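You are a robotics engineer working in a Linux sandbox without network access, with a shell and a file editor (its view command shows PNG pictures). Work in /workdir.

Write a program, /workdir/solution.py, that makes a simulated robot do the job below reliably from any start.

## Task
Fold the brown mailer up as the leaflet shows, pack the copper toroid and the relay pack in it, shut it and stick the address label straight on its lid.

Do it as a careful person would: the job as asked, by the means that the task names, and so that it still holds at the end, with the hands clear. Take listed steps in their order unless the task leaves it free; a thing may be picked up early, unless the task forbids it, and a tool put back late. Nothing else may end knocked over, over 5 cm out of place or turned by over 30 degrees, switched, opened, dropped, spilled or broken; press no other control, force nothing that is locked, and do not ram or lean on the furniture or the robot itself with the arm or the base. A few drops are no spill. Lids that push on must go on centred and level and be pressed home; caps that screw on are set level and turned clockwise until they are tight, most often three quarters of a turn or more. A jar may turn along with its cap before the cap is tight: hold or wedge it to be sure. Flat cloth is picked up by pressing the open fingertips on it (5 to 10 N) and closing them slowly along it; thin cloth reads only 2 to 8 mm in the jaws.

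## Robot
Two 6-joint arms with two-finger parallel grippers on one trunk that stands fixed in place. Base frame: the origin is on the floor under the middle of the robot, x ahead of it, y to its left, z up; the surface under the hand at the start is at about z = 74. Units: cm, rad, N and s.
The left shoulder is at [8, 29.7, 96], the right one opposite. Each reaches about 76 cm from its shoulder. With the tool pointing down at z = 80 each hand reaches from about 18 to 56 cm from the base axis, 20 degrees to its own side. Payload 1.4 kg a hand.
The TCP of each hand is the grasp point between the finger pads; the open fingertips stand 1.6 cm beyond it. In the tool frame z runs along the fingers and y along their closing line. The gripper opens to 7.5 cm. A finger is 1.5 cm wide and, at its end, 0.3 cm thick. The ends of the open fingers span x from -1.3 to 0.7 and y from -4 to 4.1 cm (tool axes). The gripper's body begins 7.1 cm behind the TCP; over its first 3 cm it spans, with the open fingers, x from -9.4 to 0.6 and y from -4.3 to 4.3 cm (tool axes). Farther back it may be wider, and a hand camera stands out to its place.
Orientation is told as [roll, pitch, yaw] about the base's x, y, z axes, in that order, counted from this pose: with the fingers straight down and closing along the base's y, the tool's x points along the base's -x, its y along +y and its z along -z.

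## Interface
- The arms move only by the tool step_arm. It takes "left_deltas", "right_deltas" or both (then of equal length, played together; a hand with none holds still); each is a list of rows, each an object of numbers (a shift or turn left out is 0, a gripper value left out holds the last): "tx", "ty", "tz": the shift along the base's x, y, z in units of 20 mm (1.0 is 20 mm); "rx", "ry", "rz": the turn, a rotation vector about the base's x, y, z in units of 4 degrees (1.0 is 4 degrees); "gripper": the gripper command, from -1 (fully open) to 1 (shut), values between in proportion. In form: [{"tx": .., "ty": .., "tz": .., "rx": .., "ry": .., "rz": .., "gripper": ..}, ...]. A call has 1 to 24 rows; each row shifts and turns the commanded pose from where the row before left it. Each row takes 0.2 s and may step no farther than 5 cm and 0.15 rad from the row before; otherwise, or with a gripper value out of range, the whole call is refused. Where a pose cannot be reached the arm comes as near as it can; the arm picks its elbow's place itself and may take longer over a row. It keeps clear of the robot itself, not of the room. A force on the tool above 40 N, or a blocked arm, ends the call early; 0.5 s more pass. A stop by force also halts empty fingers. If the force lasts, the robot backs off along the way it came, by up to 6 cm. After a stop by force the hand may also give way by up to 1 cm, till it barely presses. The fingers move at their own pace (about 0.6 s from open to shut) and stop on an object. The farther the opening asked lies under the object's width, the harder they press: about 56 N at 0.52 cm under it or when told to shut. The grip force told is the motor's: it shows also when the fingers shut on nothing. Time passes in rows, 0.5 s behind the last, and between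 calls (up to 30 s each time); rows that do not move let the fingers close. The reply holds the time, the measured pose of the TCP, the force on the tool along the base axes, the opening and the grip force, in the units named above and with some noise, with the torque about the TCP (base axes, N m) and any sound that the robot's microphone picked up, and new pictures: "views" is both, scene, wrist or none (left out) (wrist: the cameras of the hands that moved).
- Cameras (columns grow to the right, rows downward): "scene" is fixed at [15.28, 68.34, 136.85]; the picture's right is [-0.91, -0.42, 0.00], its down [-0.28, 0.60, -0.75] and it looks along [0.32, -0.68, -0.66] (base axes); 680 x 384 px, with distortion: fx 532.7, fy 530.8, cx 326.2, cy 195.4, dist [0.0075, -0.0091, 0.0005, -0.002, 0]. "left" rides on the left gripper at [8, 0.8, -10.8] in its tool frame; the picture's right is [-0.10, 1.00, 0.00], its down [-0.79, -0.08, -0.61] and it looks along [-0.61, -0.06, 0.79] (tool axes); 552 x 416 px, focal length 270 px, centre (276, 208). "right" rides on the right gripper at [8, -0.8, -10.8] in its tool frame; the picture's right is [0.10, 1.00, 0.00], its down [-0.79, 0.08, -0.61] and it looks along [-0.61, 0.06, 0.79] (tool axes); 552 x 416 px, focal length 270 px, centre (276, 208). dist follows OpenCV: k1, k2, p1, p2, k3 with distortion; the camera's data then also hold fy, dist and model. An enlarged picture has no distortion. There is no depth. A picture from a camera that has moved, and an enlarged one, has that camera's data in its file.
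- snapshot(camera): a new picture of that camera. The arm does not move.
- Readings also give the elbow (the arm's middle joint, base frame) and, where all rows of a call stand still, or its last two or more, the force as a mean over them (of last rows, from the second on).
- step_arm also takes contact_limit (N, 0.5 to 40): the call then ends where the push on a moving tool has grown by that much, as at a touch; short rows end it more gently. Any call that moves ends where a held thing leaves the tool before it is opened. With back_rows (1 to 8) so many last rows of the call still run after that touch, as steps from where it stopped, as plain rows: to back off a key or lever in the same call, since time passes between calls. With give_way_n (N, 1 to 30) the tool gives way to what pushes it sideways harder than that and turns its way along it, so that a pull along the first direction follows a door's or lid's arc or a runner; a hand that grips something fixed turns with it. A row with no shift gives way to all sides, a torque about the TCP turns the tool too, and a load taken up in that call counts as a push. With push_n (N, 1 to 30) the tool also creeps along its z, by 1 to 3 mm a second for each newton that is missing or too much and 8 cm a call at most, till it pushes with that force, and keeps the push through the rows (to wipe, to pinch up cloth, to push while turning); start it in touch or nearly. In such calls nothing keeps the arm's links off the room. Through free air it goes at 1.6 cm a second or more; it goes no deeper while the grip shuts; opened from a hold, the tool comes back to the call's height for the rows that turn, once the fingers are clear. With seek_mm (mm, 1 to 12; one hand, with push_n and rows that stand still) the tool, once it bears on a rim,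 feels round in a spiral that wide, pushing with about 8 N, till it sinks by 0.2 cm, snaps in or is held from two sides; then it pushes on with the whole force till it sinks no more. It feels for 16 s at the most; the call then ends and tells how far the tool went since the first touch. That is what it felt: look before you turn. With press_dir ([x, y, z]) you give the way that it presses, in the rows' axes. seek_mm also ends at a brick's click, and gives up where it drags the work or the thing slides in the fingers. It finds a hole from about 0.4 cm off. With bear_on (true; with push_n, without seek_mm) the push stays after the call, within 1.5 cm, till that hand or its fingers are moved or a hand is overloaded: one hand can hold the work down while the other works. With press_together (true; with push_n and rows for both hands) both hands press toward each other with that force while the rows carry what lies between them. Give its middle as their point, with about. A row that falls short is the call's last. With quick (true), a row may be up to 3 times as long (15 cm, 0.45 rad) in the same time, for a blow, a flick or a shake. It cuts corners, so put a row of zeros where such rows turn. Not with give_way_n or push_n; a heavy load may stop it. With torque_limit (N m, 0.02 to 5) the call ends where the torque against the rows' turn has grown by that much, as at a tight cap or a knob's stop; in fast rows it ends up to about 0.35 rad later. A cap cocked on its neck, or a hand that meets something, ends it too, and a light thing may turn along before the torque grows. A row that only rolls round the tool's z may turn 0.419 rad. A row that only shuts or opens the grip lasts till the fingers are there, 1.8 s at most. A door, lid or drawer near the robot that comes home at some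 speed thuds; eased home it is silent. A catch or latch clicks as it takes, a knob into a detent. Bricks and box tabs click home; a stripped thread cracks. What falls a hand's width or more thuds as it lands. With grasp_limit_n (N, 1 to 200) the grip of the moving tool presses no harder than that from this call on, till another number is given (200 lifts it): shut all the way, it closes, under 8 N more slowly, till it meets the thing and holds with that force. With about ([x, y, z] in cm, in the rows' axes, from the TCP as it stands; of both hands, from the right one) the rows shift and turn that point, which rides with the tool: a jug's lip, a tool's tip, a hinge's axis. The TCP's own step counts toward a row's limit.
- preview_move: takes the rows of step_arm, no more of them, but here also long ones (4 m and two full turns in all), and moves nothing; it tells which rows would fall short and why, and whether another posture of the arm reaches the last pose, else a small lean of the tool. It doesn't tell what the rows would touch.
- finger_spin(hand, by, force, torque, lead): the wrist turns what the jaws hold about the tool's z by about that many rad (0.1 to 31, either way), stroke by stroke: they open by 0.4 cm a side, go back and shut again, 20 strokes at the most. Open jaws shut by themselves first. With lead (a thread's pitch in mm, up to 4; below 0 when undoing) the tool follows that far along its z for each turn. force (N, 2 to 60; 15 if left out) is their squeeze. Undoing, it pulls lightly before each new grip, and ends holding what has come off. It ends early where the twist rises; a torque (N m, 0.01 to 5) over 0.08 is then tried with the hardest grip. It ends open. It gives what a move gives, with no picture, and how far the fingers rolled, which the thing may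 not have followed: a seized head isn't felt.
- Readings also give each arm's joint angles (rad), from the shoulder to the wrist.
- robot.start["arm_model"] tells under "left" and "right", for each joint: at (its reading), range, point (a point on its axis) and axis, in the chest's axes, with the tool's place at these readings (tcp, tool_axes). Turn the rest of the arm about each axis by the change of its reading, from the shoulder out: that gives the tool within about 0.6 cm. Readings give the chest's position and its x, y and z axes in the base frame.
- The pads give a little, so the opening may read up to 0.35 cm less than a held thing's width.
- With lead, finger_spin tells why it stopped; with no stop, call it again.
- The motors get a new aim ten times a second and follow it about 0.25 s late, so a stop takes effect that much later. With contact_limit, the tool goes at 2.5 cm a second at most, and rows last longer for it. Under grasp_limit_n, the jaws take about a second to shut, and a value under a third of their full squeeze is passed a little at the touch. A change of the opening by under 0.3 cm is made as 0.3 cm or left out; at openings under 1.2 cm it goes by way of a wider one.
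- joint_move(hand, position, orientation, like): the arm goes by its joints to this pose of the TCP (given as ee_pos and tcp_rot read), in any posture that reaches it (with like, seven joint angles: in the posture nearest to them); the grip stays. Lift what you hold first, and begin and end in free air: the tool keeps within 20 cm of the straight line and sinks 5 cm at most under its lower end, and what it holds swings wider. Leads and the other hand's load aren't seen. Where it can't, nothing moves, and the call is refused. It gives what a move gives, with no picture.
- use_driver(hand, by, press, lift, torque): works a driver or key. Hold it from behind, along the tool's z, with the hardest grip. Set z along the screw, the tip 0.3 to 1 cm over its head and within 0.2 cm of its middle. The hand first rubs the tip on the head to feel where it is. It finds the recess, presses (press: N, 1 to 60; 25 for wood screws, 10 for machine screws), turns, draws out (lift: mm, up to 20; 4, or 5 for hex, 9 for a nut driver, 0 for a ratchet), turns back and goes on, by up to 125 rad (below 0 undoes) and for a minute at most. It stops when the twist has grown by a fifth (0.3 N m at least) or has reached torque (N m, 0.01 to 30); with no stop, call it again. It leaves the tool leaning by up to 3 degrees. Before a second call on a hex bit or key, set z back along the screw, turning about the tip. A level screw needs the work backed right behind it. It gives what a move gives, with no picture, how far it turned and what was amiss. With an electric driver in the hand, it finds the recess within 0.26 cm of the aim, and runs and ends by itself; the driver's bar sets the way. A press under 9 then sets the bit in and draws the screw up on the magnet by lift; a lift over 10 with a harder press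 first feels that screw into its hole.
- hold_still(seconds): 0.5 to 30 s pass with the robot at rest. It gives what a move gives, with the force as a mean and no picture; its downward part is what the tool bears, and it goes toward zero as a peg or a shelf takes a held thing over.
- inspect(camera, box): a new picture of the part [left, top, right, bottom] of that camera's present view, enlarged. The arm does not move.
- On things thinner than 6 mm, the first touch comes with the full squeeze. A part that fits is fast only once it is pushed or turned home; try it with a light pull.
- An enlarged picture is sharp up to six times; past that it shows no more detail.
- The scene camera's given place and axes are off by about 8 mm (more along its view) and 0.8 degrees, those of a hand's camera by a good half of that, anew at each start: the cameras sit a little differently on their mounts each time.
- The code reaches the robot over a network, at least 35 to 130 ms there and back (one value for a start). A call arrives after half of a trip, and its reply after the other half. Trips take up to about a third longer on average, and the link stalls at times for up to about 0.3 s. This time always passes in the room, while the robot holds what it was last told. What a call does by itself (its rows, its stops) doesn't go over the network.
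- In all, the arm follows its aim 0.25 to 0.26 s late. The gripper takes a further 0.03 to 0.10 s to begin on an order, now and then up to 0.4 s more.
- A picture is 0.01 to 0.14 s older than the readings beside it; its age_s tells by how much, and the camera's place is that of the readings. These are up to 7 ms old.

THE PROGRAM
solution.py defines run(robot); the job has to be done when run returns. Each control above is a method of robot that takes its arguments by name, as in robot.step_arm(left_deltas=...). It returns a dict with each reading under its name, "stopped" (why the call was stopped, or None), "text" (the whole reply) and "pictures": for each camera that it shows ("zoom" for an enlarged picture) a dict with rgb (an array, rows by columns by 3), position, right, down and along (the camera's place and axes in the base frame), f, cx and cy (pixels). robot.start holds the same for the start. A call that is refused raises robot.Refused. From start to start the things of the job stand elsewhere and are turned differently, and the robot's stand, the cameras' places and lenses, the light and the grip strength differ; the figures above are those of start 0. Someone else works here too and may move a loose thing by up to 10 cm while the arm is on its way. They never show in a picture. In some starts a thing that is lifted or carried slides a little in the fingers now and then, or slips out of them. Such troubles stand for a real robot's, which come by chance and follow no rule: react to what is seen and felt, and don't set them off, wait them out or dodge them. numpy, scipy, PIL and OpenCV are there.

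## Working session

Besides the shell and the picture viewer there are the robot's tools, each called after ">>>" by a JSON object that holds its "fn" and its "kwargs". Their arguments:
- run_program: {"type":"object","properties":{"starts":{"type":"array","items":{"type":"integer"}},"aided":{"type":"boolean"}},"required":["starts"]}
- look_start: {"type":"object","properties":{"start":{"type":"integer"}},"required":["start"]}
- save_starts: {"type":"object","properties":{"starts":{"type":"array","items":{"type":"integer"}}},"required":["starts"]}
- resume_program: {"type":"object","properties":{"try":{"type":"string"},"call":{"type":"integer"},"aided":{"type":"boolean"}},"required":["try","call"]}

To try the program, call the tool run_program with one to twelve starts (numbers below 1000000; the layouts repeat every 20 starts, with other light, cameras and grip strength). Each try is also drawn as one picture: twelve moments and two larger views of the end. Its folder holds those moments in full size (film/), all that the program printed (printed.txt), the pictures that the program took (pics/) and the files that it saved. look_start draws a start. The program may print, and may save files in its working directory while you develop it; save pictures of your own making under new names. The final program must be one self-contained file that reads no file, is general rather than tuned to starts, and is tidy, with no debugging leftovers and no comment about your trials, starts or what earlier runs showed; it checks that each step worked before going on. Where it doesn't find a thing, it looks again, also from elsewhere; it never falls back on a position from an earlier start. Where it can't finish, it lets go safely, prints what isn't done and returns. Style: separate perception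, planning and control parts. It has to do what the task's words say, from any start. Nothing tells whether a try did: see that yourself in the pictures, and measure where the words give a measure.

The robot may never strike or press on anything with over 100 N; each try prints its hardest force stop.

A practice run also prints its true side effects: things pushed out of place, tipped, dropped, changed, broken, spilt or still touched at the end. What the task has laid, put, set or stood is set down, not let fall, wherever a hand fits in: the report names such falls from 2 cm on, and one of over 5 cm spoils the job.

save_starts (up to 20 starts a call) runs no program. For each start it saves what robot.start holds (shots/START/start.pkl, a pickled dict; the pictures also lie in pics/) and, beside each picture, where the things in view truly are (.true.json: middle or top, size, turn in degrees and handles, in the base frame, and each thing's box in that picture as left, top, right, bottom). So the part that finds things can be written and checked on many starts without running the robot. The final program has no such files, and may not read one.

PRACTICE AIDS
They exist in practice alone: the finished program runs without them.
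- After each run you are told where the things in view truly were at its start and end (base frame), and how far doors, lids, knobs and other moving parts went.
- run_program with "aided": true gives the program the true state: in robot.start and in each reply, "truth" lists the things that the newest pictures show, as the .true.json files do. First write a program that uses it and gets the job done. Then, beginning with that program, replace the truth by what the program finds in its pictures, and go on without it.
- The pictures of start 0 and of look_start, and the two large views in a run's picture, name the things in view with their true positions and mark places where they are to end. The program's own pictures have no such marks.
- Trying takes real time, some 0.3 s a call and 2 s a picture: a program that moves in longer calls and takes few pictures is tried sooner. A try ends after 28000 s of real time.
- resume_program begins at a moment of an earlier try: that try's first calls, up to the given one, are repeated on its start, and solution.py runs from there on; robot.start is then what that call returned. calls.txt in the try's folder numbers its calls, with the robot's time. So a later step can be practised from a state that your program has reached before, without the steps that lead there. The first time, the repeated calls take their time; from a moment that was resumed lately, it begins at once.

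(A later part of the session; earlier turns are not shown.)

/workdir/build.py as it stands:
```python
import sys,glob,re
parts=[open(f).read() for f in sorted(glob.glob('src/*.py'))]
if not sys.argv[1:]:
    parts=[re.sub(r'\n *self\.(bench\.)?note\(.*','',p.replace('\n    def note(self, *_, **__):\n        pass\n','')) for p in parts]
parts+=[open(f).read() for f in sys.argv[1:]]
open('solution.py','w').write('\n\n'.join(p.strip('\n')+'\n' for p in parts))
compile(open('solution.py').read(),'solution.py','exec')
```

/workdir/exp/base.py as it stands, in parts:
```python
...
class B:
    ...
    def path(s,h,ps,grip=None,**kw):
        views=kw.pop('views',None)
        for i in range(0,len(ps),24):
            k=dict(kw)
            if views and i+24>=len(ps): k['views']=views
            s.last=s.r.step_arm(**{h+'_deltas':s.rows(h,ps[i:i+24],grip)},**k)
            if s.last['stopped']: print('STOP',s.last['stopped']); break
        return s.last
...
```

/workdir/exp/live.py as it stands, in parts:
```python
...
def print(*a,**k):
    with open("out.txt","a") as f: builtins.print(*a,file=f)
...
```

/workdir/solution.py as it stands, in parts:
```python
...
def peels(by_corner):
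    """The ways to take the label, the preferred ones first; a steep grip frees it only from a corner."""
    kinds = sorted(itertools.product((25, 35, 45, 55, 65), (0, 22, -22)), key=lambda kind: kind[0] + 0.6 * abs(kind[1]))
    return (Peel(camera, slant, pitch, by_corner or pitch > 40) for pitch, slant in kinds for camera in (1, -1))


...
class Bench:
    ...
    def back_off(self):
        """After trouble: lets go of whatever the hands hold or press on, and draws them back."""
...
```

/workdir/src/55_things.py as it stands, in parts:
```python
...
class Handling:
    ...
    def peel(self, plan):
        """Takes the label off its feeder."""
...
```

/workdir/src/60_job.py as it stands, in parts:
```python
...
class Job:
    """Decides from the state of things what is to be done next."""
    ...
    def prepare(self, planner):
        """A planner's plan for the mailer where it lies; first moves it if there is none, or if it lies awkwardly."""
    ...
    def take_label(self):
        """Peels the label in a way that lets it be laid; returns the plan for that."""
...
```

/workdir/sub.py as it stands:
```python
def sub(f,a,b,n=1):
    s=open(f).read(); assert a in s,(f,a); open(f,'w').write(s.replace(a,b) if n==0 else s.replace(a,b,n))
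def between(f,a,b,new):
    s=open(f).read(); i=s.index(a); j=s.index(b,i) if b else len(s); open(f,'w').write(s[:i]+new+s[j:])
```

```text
truly, parts that move: brown mailer left lid wing turns from 90 (shut) to 0 (open) degrees: 0 at the start, 0 to 153.4 on the way, 91.3 at the end; brown mailer right lid wing turns from 90 (shut) to 0 (open) degrees: 0 at the start, -0.6 to 141.9 on the way, 88 at the end; brown mailer tuck flap turns from 90 (shut) to 0 (open) degrees: -0 at the start, -63.4 to 110.4 on the way, -5.8 at the end; brown mailer lid turns from 90 (shut) to 0 (open) degrees: -0 at the start, -4.5 to 88.9 on the way, 54.9 at the end; brown mailer left back ear turns from 90 (shut) to 0 (open) degrees: 0 at the start, -12.8 to 154.5 on the way, 89.4 at the end; brown mailer right back ear turns from 90 (shut) to 0 (open) degrees: 0 at the start, -1.1 to 165 on the way, 89.4 at the end; brown mailer back wall turns from 90 (shut) to 0 (open) degrees: -0 at the start, -0.1 to 142.4 on the way, 90.9 at the end; brown mailer right outer wall turns from 90 (shut) to 0 (open) degrees: -0 at the start, -0.1 to 90.5 on the way, 89.6 at the end
front: a hand was stopped
front: the fingers did not catch the edge
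front: a hand was stopped
copper toroid: the fingers missed the copper toroid
lid: a hand was stopped
Not done: lid: it did not work out in several tries

start 223: the program ran to its end; ended at 1478 s after 658 calls; force stops 0; side effects: none; picture: runs/148_start223/film.png
truly, at the start (base frame, cm): brown mailer middle [33.1, -7.2, 74.1], turned -93.0 degrees; copper toroid middle [49.9, 7.8, 74.8], turned 71.0 degrees; brown mailer inside top [33.5, -7.2, 74.3], turned -93.0 degrees; relay pack middle [60.4, 19.8, 74.8], turned -178.0 degrees; address label middle [42.9, -42.1, 81.6], turned -123.0 degrees; brown mailer right wall top middle [32.4, -22.0, 74.1], turned to -0.0 degrees (shut 90.0, open 0.0); brown mailer right outer wall middle [32.5, -18.9, 74.1], turned to -0.0 degrees (shut 90.0, open 0.0); brown mailer right inner wall middle [32.2, -25.0, 74.1], turned to 0.0 degrees (shut 90.0, open 0.0); brown mailer right back ear middle [39.8, -18.0, 74.1], turned to 0.0 degrees (shut 90.0, open 0.0); brown mailer right front ear middle [25.4, -17.3, 74.1], turned to -0.0 degrees (shut 90.0, open 0.0); brown mailer right lid wing middle [47.1, -17.7, 74.1], turned to 0.0 degrees (shut 90.0, open 0.0); brown mailer back wall middle [40.5, -7.6, 74.1], turned to -0.0 degrees (shut 90.0, open 0.0); brown mailer front wall middle [25.8, -6.8, 74.1], turned to -0.0 degrees (shut 90.0, open 0.0); brown mailer lid middle [47.7, -8.0, 74.1], turned to -0.0 degrees (shut 90.0, open 0.0); brown mailer tuck flap middle [54.5, -8.3, 74.1], turned to -0.0 degrees (shut 90.0, open 0.0); brown mailer left back ear middle [40.9, 2.8, 74.1], turned to 0.0 degrees (shut 90.0, open 0.0)
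truly, at the end (base frame, cm): brown mailer middle [38.5, 1.3, 74.1], turned -97.0 degrees; address label middle [38.8, 0.1, 79.8], turned -97.0 degrees; brown mailer left wall top middle [39.5, 9.8, 79.8], turned to 84.2 degrees (shut 90.0, open 0.0); label feeder middle [47.6, -45.3, 77.7], turned -123.0 degrees; brown mailer left front ear middle [36.8, 10.1, 76.8], turned to 89.4 degrees (shut 90.0, open 0.0); brown mailer left outer wall middle [39.5, 10.1, 77.0], turned to 89.5 degrees (shut 90.0, open 0.0); brown mailer left inner wall middle [39.4, 9.4, 77.1], turned to 95.1 degrees (shut 90.0, open 0.0); brown mailer left lid wing middle [39.5, 8.9, 77.5], turned to 91.3 degrees (shut 90.0, open 0.0); brown mailer right wall top middle [37.5, -7.1, 79.8], turned to 81.8 degrees (shut 90.0, open 0.0); brown mailer right outer wall middle [37.4, -7.5, 77.0], turned to 89.6 degrees (shut 90.0, open 0.0); brown mailer right inner wall middle [37.5, -6.8, 77.1], turned to 97.4 degrees (shut 90.0, open 0.0); brown mailer right lid wing middle [37.7, -6.4, 77.5], turned to 88.9 degrees (shut 90.0, open 0.0); brown mailer lid middle [38.5, 1.3, 79.5], turned to 91.5 degrees (shut 90.0, open 0.0); brown mailer front wall middle [33.9, 1.9, 76.9], turned to 89.1 degrees (shut 90.0, open 0.0); brown mailer tuck flap middle [34.2, 1.8, 76.9], turned to 88.0 degrees (shut 90.0, open 0.0); brown mailer back wall middle [42.9, 0.8, 77.0], turned to 91.4 degrees (shut 90.0, open 0.0)
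truly, parts that move: brown mailer right wall top turns from 90 (shut) to 0 (open) degrees: -0 at the start, -0.3 to 93 on the way, 81.8 at the end; brown mailer right outer wall turns from 90 (shut) to 0 (open) degrees: -0 at the start, -0.1 to 90.5 on the way, 89.6 at the end; brown mailer right inner wall turns from 90 (shut) to 0 (open) degrees: 0 at the start, 0 to 110.3 on the way, 97.4 at the end; brown mailer right back ear turns from 90 (shut) to 0 (open) degrees: 0 at the start, -1.4 to 163.4 on the way, 89.4 at the end; brown mailer right front ear turns from 90 (shut) to 0 (open) degrees: -0 at the start, -1.9 to 155.4 on the way, 89.4 at the end; brown mailer right lid wing turns from 90 (shut) to 0 (open) degrees: 0 at the start, -0.7 to 142.9 on the way, 88.9 at the end; brown mailer back wall turns from 90 (shut) to 0 (open) degrees: -0 at the start, -0.1 to 142.3 on the way, 91.4 at the end; brown mailer front wall turns from 90 (shut) to 0 (open) degrees: -0 at the start, -0 to 135.3 on the way, 89.1 at the end
The mailer is folded, packed, shut and labelled.
```

```bash
cd /workdir; sed -n '/def peel(self, plan)/,$p' src/55_things.py; sed -n '/^class Laying/,$p' src/38_things.py; tail -4 runs/148_start220/calls.txt | cut -c1-200; ls runs/148_start222/film
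```

```text
    def peel(self, plan):
        """Takes the label off its feeder."""
        hand = plan.hand
        self.rig.travel({hand: plan.opening}, **{hand: self.watcher.label @ plan.viewing})
        self.rig.settle(hand, within=0.2, tries=2)
        self.belief.hand_moved(hand)
        label = self.watcher.sight_label(hand, self.watcher.label, "range")
        if label is None or gap(label, self.watcher.label)[0] > 4:
            raise Trouble("the label is not where it was")
        self.rig.go(speed=1.2, **{hand: label @ plan.approach})
        self.rig.settle(hand, within=0.15, tries=3)
        try:
            self.rig.go(speed=0.6, **{hand: label @ plan.astride})
            self.rig.settle(hand, within=0.22, tries=2)
            self.bench.play(label, **{hand: [Step(plan.closing(plan.pitch / 2), max(1.5, plan.opening / 2))] * 3
                                      + [Step(plan.grip, 0)] * 5})
            self.bench.note("pinched", hand, label=label)
            pinched_at = self.bench.tip(hand, label)[2]
            if not any(self.height_after_twist(plan, label, twist) > pinched_at + 0.75 for twist in plan.twists):
                raise Trouble("the label did not come off its backing")
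        except Trouble:
            self.bench.play(label, **{hand: [Step(plan.astride @ pose(-back * Z), plan.opening)
                                             for back in (0, 0, 0, 0.5, 1, 2, 3.5, 5)]})
            raise
        self.bench.play(label, **{hand: [Step(tool) for tool in plan.lifting]})

    def height_after_twist(self, plan, label, twist):
        """Twists the pinched label and tries to lift it; returns the height that the fingertips get to."""
        hand, lifted = plan.hand, raised(plan.grip, plan.TEST_LIFT)
        self.bench.play(label, **{hand: [Step(plan.twisted(twist * share)) for share in (0, 0.25, 0.5, 0.7, 0.85, 1, 1)]})
        self.bench.note("twisted", hand, label=label)
        self.bench.play(label, **{hand: [Step(blend(plan.twisted(twist), lifted, share)) for share in (0.25, 0.5, 0.75, 1)]})
        self.bench.note("tested", hand, label=label)
        return self.bench.tip(hand, label)[2]

    def hover(self, plan):
        """Holds the label over the lid and turns it straight; returns whether the other hand's camera shows it there."""
        hand, holder = plan.hand, OTHER[plan.hand]
        self.room.loads[hand] = plan.load
        self.watcher.visit(holder, self.watcher.beside_label(holder, plan.outline(self.belief.box, rad(9))))
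        self.watcher.look(holder)
        frame = self.belief.box @ LABEL_PLACE
        self.rig.travel({hand: 0}, **{hand: frame @ plan.approach})
        for left in (2, 1, 0):
            self.rig.go(speed=1, **{hand: frame @ raised(plan.hovering, 1.2)})
            self.rig.settle(hand, within=0.2, tries=2)
            self.rig.go(speed=0.4, **{hand: frame @ plan.hovering})
            held = self.arms[hand].tool @ inv(plan.flat)
            seen = self.watcher.sight_label(holder, held, "pitch", least=0.35)
            if seen is None:
                return left < 2
            turn = yaw_of(inv(held) @ seen)
            self.bench.note("hovering", hand, turn=deg(turn), pitch=deg(plan.pitch), seen=deg(math.acos(seen[2, 2])))
            if abs(turn) < rad(1.5) or not left:
                return True
            plan.straighten(self.room, self.belief.box, np.clip(turn, -rad(6), rad(6)))

    def lay(self, plan):
        """Lays the label that a hand holds on the lid, and draws that hand out while the other presses it on."""
        hand, holder, frame = plan.hand, OTHER[plan.hand], self.belief.box @ LABEL_PLACE
        self.bench.play(frame, **{hand: [Step(raised(plan.lowering[0], z)) for z in (1, 0.65, 0.3)]
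                                  + [Step(tool) for tool in plan.lowering]})
        self.bench.note("laid", hand)
        self.room.loads.clear()
        for _ in range(3):
            with contextlib.suppress(Trouble):
                plan.fits(self.room, self.belief.box, self.belief.angles, 0)
                self.rig.travel({holder: 0}, **{holder: self.belief.box @ plan.hold.approach})
                self.rig.settle(holder, within=0.2, tries=2)
                self.bench.take_down(holder, plan.hold)
                break
        self.bench.play(frame, **{hand: [Step(plan.lowering[-1], 0.5)] + [Step(plan.leaving[0], 1.0)] * 3
                                  + [Step(tool, 1.0) for tool in plan.leaving]})
        self.bench.note("left", hand)
        self.bench.release(holder)
        self.belief.nudged(0.4, 2)

    def smooth(self, label):
        """Presses the label on at its corners and sides."""
        box = self.belief.box
        for hand, side in SIDES.items():
            spots = [apply(inv(box) @ label, vec(side * u, v, 0))[:2]
                     for u, v in ((0.9, -1.9), (3.2, -1.9), (3.2, 1.8), (0.9, 0.6))]
            for presser, hold in filter(None, [lid_press(self.room, box, spot, 9, (hand, OTHER[hand])) for spot in spots]):
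                self.rig.travel({presser: 0}, **{presser: box @ hold.approach, OTHER[presser]: rest_pose(OTHER[presser])})
                self.bench.play(box, **{presser: hold.taking() + hold.leaving()})
class Laying:
    """Sets the far edge of the held label on the lid and lowers the rest; the other hand presses it on while the
    fingers let go. Poses are in the frame of the label's place."""

    DROOP = rad(12)  # by which the label may hang more steeply than the fingers point

    def __init__(self, peel, pitch):
        self.hand, self.along, self.pitch, self.hold = peel.hand, peel.along, pitch, None
        self.held_as(peel.flat)

    def held_as(self, flat):
        """Plans for this pose of the tool on the flat label."""
        slopes = np.linspace(self.pitch + self.DROOP, 0, 10)
        self.flat = flat
        self.lowering = [turn_about(LABEL_HALF[1] * Y, -slope * X) @ flap_bent(self.pitch - slope) @ flat for slope in slopes]
        self.hovering, last = raised(self.lowering[0], 1.3), self.lowering[-1]
        self.approach = raised(self.hovering, 2.7)
        self.load = apply(inv(flat), LABEL_HALF * list(itertools.product((-1, 0, 1), (-1, 1), [0])))
        self.leaving = [pose((0, -back, 0.35 + 0.3 * back)) @ last for back in np.arange(0, 3.4, 0.3)]
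        self.leaving.append(pose((0, -3.8, 3.5)) @ last)

    def outline(self, frame, play):
        """The outermost steps of the hand at a mailer in this frame, if the label has turned in the fingers by up to an angle."""
        return [Step(frame @ LABEL_PLACE @ level(0, 0, turn, 0) @ tool, 1.0)
                for tool in (self.approach, self.lowering[-1], self.leaving[-1]) for turn in (-play, play)]

    def straighten(self, room, box, turn):
        """Allows for a turn of the label in the fingers, as far as the hand has room."""
        flat = self.flat
        for share in (1, 0.5, 0):
            self.held_as(turn_about(apply(flat, FINGERTIP), -share * turn * Z) @ flat)
            if room.allows(self.hand, self.outline(box, 0), None):
                break

    def fits(self, room, box, angles, play=rad(6)):
        """Whether both hands have room at the lid; chooses the pose of the one that presses the label on."""
        if not room.allows(self.hand, self.outline(box, play), None):
            return False
        holder = OTHER[self.hand]
        spot = apply(LABEL_PLACE, vec(max(self.along - 2.3, -3.2), 1.2, 0))[:2]
        hold = choose_hold(room, holder, box, lid_presses(holder, box, spot, 13), self.outline(np.eye(4), play), [angles])
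        self.hold = hold or self.hold
        return hold is not None


def layings(peel):
    return (Laying(peel, max(rad(22), peel.pitch - rad(22)) + rad(more)) for more in (0, 7, 14))
700 1607.1 s step_arm
701 1610.9 s step_arm
702 1613.8 s step_arm
703 1617.2 s step_arm
00_0s.png
01_49s.png
02_122s.png
03_188s.png
04_303s.png
05_472s.png
06_737s.png
07_958s.png
08_1206s.png
09_1427s.png
10_1767s.png
11_2073s.png
```

View /workdir/runs/148_start222/film.png

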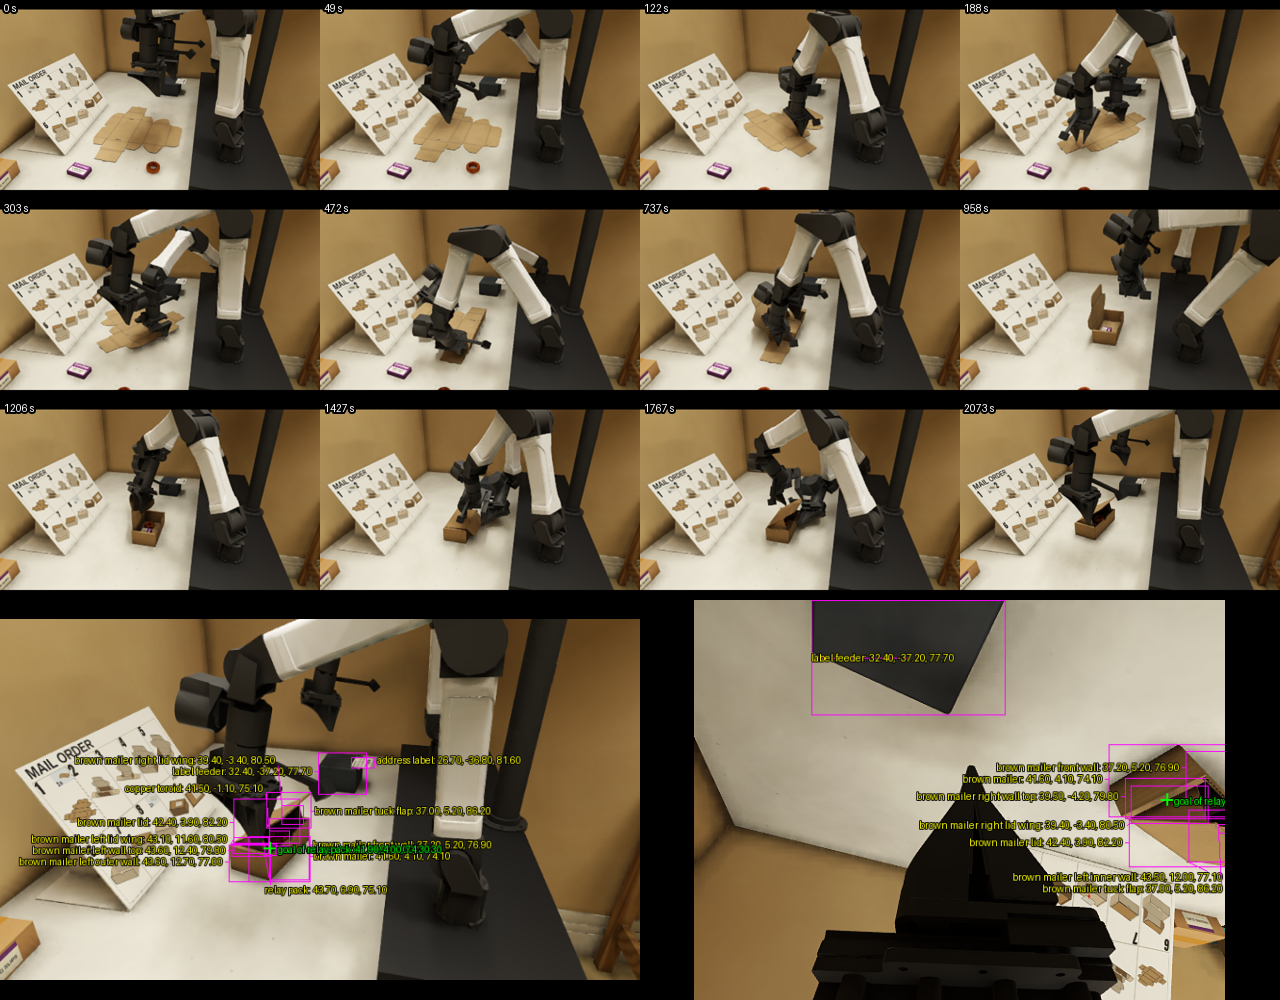

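```bash
cd /workdir && grep -n "def take_label" -A32 src/60_job.py && grep -n "^def run" -A30 src/*.py
```

```text
241:    def take_label(self):
242-        """Peels the label in a way that lets it be laid; returns the plan for that."""
243-        self.watcher.find_label_again()
244-        failures, laying = self.tries["label"] - 1, lambda peel, box: fitting(self.room, box, layings(peel), self.belief.angles)
245-        takers = list(itertools.islice((peel for peel in peels(failures > 0) if peel.can_take(self.room, self.watcher.label)), 4))
246-        takers = takers[failures // 2:] + takers[:failures // 2]
247-        peel = self.prepare(lambda box: next((peel for peel in takers if laying(peel, box)), None))
248-        self.handling.peel(peel)
249-        return laying(peel, self.belief.box)
250-
251-    def stick_label(self):
252-        self.laying = self.laying or self.take_label()
253-        if not self.handling.hover(self.laying):
254-            if self.watcher.label_on_feeder():
255-                self.laying = None
256-                self.room.loads.clear()
257-                raise Trouble("the fingers did not get the label")
258-            self.handling.hover(self.laying)
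259-        self.done.add("label")
260-        self.handling.lay(self.laying)
261-
262-    def smooth_label(self):
263-        label = self.watcher.label_on_lid()
264-        if label is None:
265-            self.done.remove("label")
266-            raise Trouble("the label is not on the lid")
267-        self.handling.smooth(label)
268-        self.done.add("smoothing")
269-
270-
271-def run(robot):
272-    job = Job(robot)
273-    try:
src/60_job.py:271:def run(robot):
src/60_job.py-272-    job = Job(robot)
src/60_job.py-273-    try:
src/60_job.py-274-        job.watcher.find_mounts()
src/60_job.py-275-        job.watcher.survey()
src/60_job.py-276-        job.work()
src/60_job.py-277-        print("The mailer is folded, packed, shut and labelled.")
src/60_job.py-278-    except Trouble as trouble:
src/60_job.py-279-        print(f"Not done: {trouble}")
src/60_job.py-280-        job.bench.back_off()
src/60_job.py-281-    with contextlib.suppress(Trouble):
src/60_job.py-282-        job.rig.travel(**{hand: rest_pose(hand) for hand in HANDS})
```

```bash
cd /workdir && grep -n "def prepare" -A40 src/60_job.py; grep -n "^def laying" -A40 src/*.py; grep -n "take_label" src/*.py
```

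```text
104:    def prepare(self, planner):
105-        """A planner's plan for the mailer where it lies; first moves it if there is none, or if it lies awkwardly."""
106-        goal, before, home, reached = None, None, self.layout.home, []
107-        near = lambda a, b: gap(a, b)[0] < 0.9 and gap(a, b)[1] < rad(3)
108-        suits = lambda frame: not any(near(frame, other) for other in reached) and planner(frame) is not None
109-        for moves in range(10):
110-            box = self.belief.box
111-            plan, cost = planner(box), awkwardness(box, home)
112-            if plan is not None and (cost < 4 or moves > 4 or not self.handy):
113-                return plan
114-            if goal is not None and (near(box, goal) or near(box, before)):
115-                reached.append(goal)
116-            if goal is None or not suits(goal):
117-                goal = best_frame(self.room, home, self.belief.angles, suits, urgent=plan is None)
118-            if plan is not None and (goal is None or cost < awkwardness(goal, home) + 4):
119-                return planner(box)
120-            if goal is None:
121-                break
122-            before = box
123-            self.move(goal)
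124-        self.room.caution, self.cramps = 0.0, self.cramps + 1
125-        raise Trouble("there is no room for the hands")
126-
127-    def stroke(self, ways):
128-        """One of some ways to work on a panel that there is room for, once the mailer lies well; after failures a later one."""
129-        room, skip = self.room.yielding(0.6 * min(self.cramps, 3)), (self.failures - self.cramps) // 2 % 3
130-        return self.prepare(lambda frame: fitting(room, frame, ways(self.belief.angles), self.belief.angles, skip))
131-
132-    def move(self, goal):
133-        angles = self.belief.angles
134-        path = plan_slide(self.room, self.belief.box, goal, angles)
135-        carry = Carry(self.room, path, angles) if self.handy else None
136-        if carry is not None and len(carry.path) > 1:
137-            self.bench.carry(carry)
138-        else:
139-            self.bench.slide(Slide(self.room, path, angles))
140-        self.review(["front"] if self.angle("front") > 5 else [])
141-
142-    def calibrate(self):
143-        self.watcher.calibrate()
144-        self.done.add("calibration")
src/38_things.py:283:def layings(peel):
src/38_things.py-284-    return (Laying(peel, max(rad(22), peel.pitch - rad(22)) + rad(more)) for more in (0, 7, 14))
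src/60_job.py:241:    def take_label(self):
src/60_job.py:252:        self.laying = self.laying or self.take_label()
```

```bash
cd /workdir && grep -n "^class Laying" -A22 src/38_things.py; grep -n "^def fitting" -A16 src/*.py; grep -n "def back_off" -A22 src/*.py; grep -n "def work" -A32 src/60_job.py; grep -n "def hover" -A22 src/*.py
```

```text
238:class Laying:
239-    """Sets the far edge of the held label on the lid and lowers the rest; the other hand presses it on while the
240-    fingers let go. Poses are in the frame of the label's place."""
241-
242-    DROOP = rad(12)  # by which the label may hang more steeply than the fingers point
243-
244-    def __init__(self, peel, pitch):
245-        self.hand, self.along, self.pitch, self.hold = peel.hand, peel.along, pitch, None
246-        self.held_as(peel.flat)
247-
248-    def held_as(self, flat):
249-        """Plans for this pose of the tool on the flat label."""
250-        slopes = np.linspace(self.pitch + self.DROOP, 0, 10)
251-        self.flat = flat
252-        self.lowering = [turn_about(LABEL_HALF[1] * Y, -slope * X) @ flap_bent(self.pitch - slope) @ flat for slope in slopes]
253-        self.hovering, last = raised(self.lowering[0], 1.3), self.lowering[-1]
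254-        self.approach = raised(self.hovering, 2.7)
255-        self.load = apply(inv(flat), LABEL_HALF * list(itertools.product((-1, 0, 1), (-1, 1), [0])))
256-        self.leaving = [pose((0, -back, 0.35 + 0.3 * back)) @ last for back in np.arange(0, 3.4, 0.3)]
257-        self.leaving.append(pose((0, -3.8, 3.5)) @ last)
258-
259-    def outline(self, frame, play):
260-        """The outermost steps of the hand at a mailer in this frame, if the label has turned in the fingers by up to an angle."""
src/37_places.py:6:def fitting(room, frame, ways, angles, skip=0):
src/37_places.py-7-    """The first of these ways to work on the mailer for which there is room when it lies in this frame, or None.
src/37_places.py-8-    Some may be skipped, as long as there is another."""
src/37_places.py-9-    found = list(itertools.islice((way for way in ways if way.fits(room, frame, angles)), skip + 1))
src/37_places.py-10-    return found[-1] if found else None
src/37_places.py-11-
src/37_places.py-12-
src/37_places.py-13-def mailer_room(room, frames, angles):
src/37_places.py-14-    """For each frame, how far the mailer stays from the things around it, from the robot, and from toppling off the table."""
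src/37_places.py-15-    shape = mailer_points(angles)
src/37_places.py-16-    shape = shape[np.unique(np.rint(shape / 2.2), axis=0, return_index=True)[1]]
src/37_places.py-17-    shape = np.vstack([shape[::3], Model(np.eye(4), angles).points[::3]])
src/37_places.py-18-    gaps = []
src/37_places.py-19-    for part in np.array_split(np.asarray(frames), len(frames) // 1000 + 1):
src/37_places.py-20-        points = shape @ np.swapaxes(part[:, :3, :3], 1, 2) + part[:, None, :3, 3]
src/37_places.py-21-        limits = [thing.distance(points) for thing in room.things.values()] + [points[..., 0] - 10.5]
src/37_places.py-22-        limits.append(np.where(shape[:, 2] > 1.2, room.BEAM.distance(points), np.inf))
src/50_folding.py:351:    def back_off(self):
src/50_folding.py-352-        """After trouble: lets go of whatever the hands hold or press on, and draws them back."""
src/50_folding.py-353-        card = cKDTree(apply(self.belief.box, mailer_points(self.belief.angles)))
src/50_folding.py-354-        for hand in sorted(HANDS, key=lambda hand: hand in self.holding):
src/50_folding.py-355-            arm = self.arms[hand]
src/50_folding.py-356-            try:
src/50_folding.py-357-                if hand in self.holding:
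src/50_folding.py-358-                    self.release(hand)
src/50_folding.py-359-                elif card.query(apply(arm.tool, FINGERTIP))[0] < 3 or apply(arm.tool, FINGERTIP)[2] < TABLE_Z + 3:
src/50_folding.py-360-                    width = min(max(arm.opening + 1.5, 2.5), OPEN)
src/50_folding.py-361-                    self.rig.play({hand: [Step(arm.tool @ pose(-Z * back), width) for back in (0, 0.3, 1, 2.5, 4, 5.5)]},
src/50_folding.py-362-                                  grasp_limit_n=200)
src/50_folding.py-363-                self.rig.grip(hand, arm.width)
src/50_folding.py-364-            except Trouble:
src/50_folding.py-365-                self.rig.reset_command(hand)
src/50_folding.py-366-        self.belief.nudged(0.8, 4)
src/50_folding.py-367-
src/50_folding.py-368-    def note(self, *_, **__):
src/50_folding.py-369-        pass
75:    def work(self):
76-        """Carries out one task after the other, and looks after each what it has achieved."""
77-        while (task := self.next_task()) is not None:
78-            name, action, self.moving = task
79-            self.tries[name] += 1
80-            if self.tries[name] > self.MOST_TRIES + {"front": 19, "back": 4, "clearing": 6}.get(name, 0):
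81-                raise Trouble(f"{name}: it did not work out in several tries")
82-            if self.rig.reply["time"] > self.MOST_SECONDS and "label" not in self.done:
83-                raise Trouble(f"{name}: the job is taking too long")
84-            try:
85-                action()
86-                self.bench.release(*HANDS)
87-                self.room.caution, self.failures, self.cramps = 0.0, 0, 0
88-            except Trouble as trouble:
89-                print(f"{name}: {trouble}")
90-                self.failures += 1
91-                self.bench.back_off()
92-            self.review(self.moving)
93-
94-    def review(self, hinges):
95-        """Measures the mailer anew; tries again if that fails."""
96-        for _ in range(2):
97-            try:
98-                return self.watcher.observe(hinges)
99-            except Trouble as trouble:
100-                print(f"looking: {trouble}")
101-                self.bench.back_off()
102-        return self.watcher.observe(hinges)
103-
104-    def prepare(self, planner):
105-        """A planner's plan for the mailer where it lies; first moves it if there is none, or if it lies awkwardly."""
106-        goal, before, home, reached = None, None, self.layout.home, []
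107-        near = lambda a, b: gap(a, b)[0] < 0.9 and gap(a, b)[1] < rad(3)
src/55_things.py:153:    def hover(self, plan):
src/55_things.py-154-        """Holds the label over the lid and turns it straight; returns whether the other hand's camera shows it there."""
src/55_things.py-155-        hand, holder = plan.hand, OTHER[plan.hand]
src/55_things.py-156-        self.room.loads[hand] = plan.load
src/55_things.py-157-        self.watcher.visit(holder, self.watcher.beside_label(holder, plan.outline(self.belief.box, rad(9))))
src/55_things.py-158-        self.watcher.look(holder)
src/55_things.py-159-        frame = self.belief.box @ LABEL_PLACE
src/55_things.py-160-        self.rig.travel({hand: 0}, **{hand: frame @ plan.approach})
src/55_things.py-161-        for left in (2, 1, 0):
src/55_things.py-162-            self.rig.go(speed=1, **{hand: frame @ raised(plan.hovering, 1.2)})
src/55_things.py-163-            self.rig.settle(hand, within=0.2, tries=2)
src/55_things.py-164-            self.rig.go(speed=0.4, **{hand: frame @ plan.hovering})
src/55_things.py-165-            held = self.arms[hand].tool @ inv(plan.flat)
src/55_things.py-166-            seen = self.watcher.sight_label(holder, held, "pitch", least=0.35)
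src/55_things.py-167-            if seen is None:
src/55_things.py-168-                return left < 2
src/55_things.py-169-            turn = yaw_of(inv(held) @ seen)
src/55_things.py-170-            self.bench.note("hovering", hand, turn=deg(turn), pitch=deg(plan.pitch), seen=deg(math.acos(seen[2, 2])))
src/55_things.py-171-            if abs(turn) < rad(1.5) or not left:
src/55_things.py-172-                return True
src/55_things.py-173-            plan.straighten(self.room, self.belief.box, np.clip(turn, -rad(6), rad(6)))
src/55_things.py-174-
src/55_things.py-175-    def lay(self, plan):
```

```bash
cd /workdir && cat > fix_last.py <<'EOF'
from sub import *
sub('src/60_job.py',
'''        peel = self.prepare(lambda box: next((peel for peel in takers if laying(peel, box)), None))
        self.handling.peel(peel)
        return laying(peel, self.belief.box)
''',
'''        peel, plan = self.prepare(lambda box: next(((peel, way) for peel in takers if (way := laying(peel, box))), None))
        self.handling.peel(peel)
        return laying(peel, self.belief.box) or plan
''')
EOF
python3 fix_last.py; sed -n 241,250p src/60_job.py; sed -n '/^def run/,$p' src/60_job.py; grep -n "class Trouble" -A3 src/*.py; grep -n "def peel" -A32 src/55_things.py
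```

```text
    def take_label(self):
        """Peels the label in a way that lets it be laid; returns the plan for that."""
        self.watcher.find_label_again()
        failures, laying = self.tries["label"] - 1, lambda peel, box: fitting(self.room, box, layings(peel), self.belief.angles)
        takers = list(itertools.islice((peel for peel in peels(failures > 0) if peel.can_take(self.room, self.watcher.label)), 4))
        takers = takers[failures // 2:] + takers[:failures // 2]
        peel, plan = self.prepare(lambda box: next(((peel, way) for peel in takers if (way := laying(peel, box))), None))
        self.handling.peel(peel)
        return laying(peel, self.belief.box) or plan

def run(robot):
    job = Job(robot)
    try:
        job.watcher.find_mounts()
        job.watcher.survey()
        job.work()
        print("The mailer is folded, packed, shut and labelled.")
    except Trouble as trouble:
        print(f"Not done: {trouble}")
        job.bench.back_off()
    with contextlib.suppress(Trouble):
        job.rig.travel(**{hand: rest_pose(hand) for hand in HANDS})
src/00_head.py:33:class Trouble(Exception):
src/00_head.py-34-    """A step did not work out."""
src/00_head.py-35-
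src/00_head.py-36-
118:    def peel(self, plan):
119-        """Takes the label off its feeder."""
120-        hand = plan.hand
121-        self.rig.travel({hand: plan.opening}, **{hand: self.watcher.label @ plan.viewing})
122-        self.rig.settle(hand, within=0.2, tries=2)
123-        self.belief.hand_moved(hand)
124-        label = self.watcher.sight_label(hand, self.watcher.label, "range")
125-        if label is None or gap(label, self.watcher.label)[0] > 4:
126-            raise Trouble("the label is not where it was")
127-        self.rig.go(speed=1.2, **{hand: label @ plan.approach})
128-        self.rig.settle(hand, within=0.15, tries=3)
129-        try:
130-            self.rig.go(speed=0.6, **{hand: label @ plan.astride})
131-            self.rig.settle(hand, within=0.22, tries=2)
132-            self.bench.play(label, **{hand: [Step(plan.closing(plan.pitch / 2), max(1.5, plan.opening / 2))] * 3
133-                                      + [Step(plan.grip, 0)] * 5})
134-            self.bench.note("pinched", hand, label=label)
135-            pinched_at = self.bench.tip(hand, label)[2]
136-            if not any(self.height_after_twist(plan, label, twist) > pinched_at + 0.75 for twist in plan.twists):
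137-                raise Trouble("the label did not come off its backing")
138-        except Trouble:
139-            self.bench.play(label, **{hand: [Step(plan.astride @ pose(-back * Z), plan.opening)
140-                                             for back in (0, 0, 0, 0.5, 1, 2, 3.5, 5)]})
141-            raise
142-        self.bench.play(label, **{hand: [Step(tool) for tool in plan.lifting]})
143-
144-    def height_after_twist(self, plan, label, twist):
145-        """Twists the pinched label and tries to lift it; returns the height that the fingertips get to."""
146-        hand, lifted = plan.hand, raised(plan.grip, plan.TEST_LIFT)
147-        self.bench.play(label, **{hand: [Step(plan.twisted(twist * share)) for share in (0, 0.25, 0.5, 0.7, 0.85, 1, 1)]})
148-        self.bench.note("twisted", hand, label=label)
149-        self.bench.play(label, **{hand: [Step(blend(plan.twisted(twist), lifted, share)) for share in (0.25, 0.5, 0.75, 1)]})
150-        self.bench.note("tested", hand, label=label)
```

```bash
cd /workdir && python3 - <<'EOF'
from sub import *
sub('src/60_job.py',
'''    except Trouble as trouble:
        print(f"Not done: {trouble}")
        job.bench.back_off()
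''',
'''    except Exception as trouble:  # whatever has gone wrong, the hands let go safely
        print(f"Not done: {trouble}")
        job.bench.back_off()
''')
EOF
python3 build.py && python3 unused.py; python3 -c "import solution; print('import ok')"; diff old/solution_1054.py solution.py; awk 'length>132' solution.py | wc -l
cat > /tmp/check_take.py <<'EOF'
import sys, types, collections, numpy as np
sys.path.insert(0, '/workdir'); sys.path.insert(0, '/workdir/old')
import importlib
for name in ('solution_1054', 'solution'):
    S = importlib.import_module(name)
    for fits_after in (True, False):
        state = {'peeled': False}
        S.fitting = lambda room, frame, ways, angles, skip=0: next(iter(ways)) if (not state['peeled'] or fits_after) else None
        S.awkwardness = lambda box, home: 0
        first = next(iter(S.peels(False)))
        type(first).can_take = lambda self, room, label: True
        job = S.Job.__new__(S.Job)
        job.watcher = types.SimpleNamespace(find_label_again=lambda: None, label=np.eye(4))
        job.tries = collections.Counter(label=1)
        job.room = types.SimpleNamespace()
        job.belief = types.SimpleNamespace(box=np.eye(4), angles={})
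        job.layout = types.SimpleNamespace(home=None)
        job.handling = types.SimpleNamespace(peel=lambda plan: state.update(peeled=True, plan=plan))
        out = job.take_label()
        print(name, 'room after the peel:', fits_after, '->', type(out).__name__, '| peel arg', type(state['plan']).__name__)
EOF
timeout 60 python3 /tmp/check_take.py; grep -nE "open\(|np\.load|pickle|imread|truth|imwrite" solution.py
```

```text
unused [('copper', 366), ('purple', 367)]
3754 lines; longest 132 over140 0 over 120 152
import ok
3718c3718
<         peel = self.prepare(lambda box: next((peel for peel in takers if laying(peel, box)), None))
---
>         peel, plan = self.prepare(lambda box: next(((peel, way) for peel in takers if (way := laying(peel, box))), None))
3720c3720
<         return laying(peel, self.belief.box)
---
>         return laying(peel, self.belief.box) or plan
3749c3749
<     except Trouble as trouble:
---
>     except Exception as trouble:  # whatever has gone wrong, the hands let go safely
0
solution_1054 room after the peel: True -> Laying | peel arg Peel
solution_1054 room after the peel: False -> NoneType | peel arg Peel
solution room after the peel: True -> Laying | peel arg Peel
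solution room after the peel: False -> Laying | peel arg Peel
```

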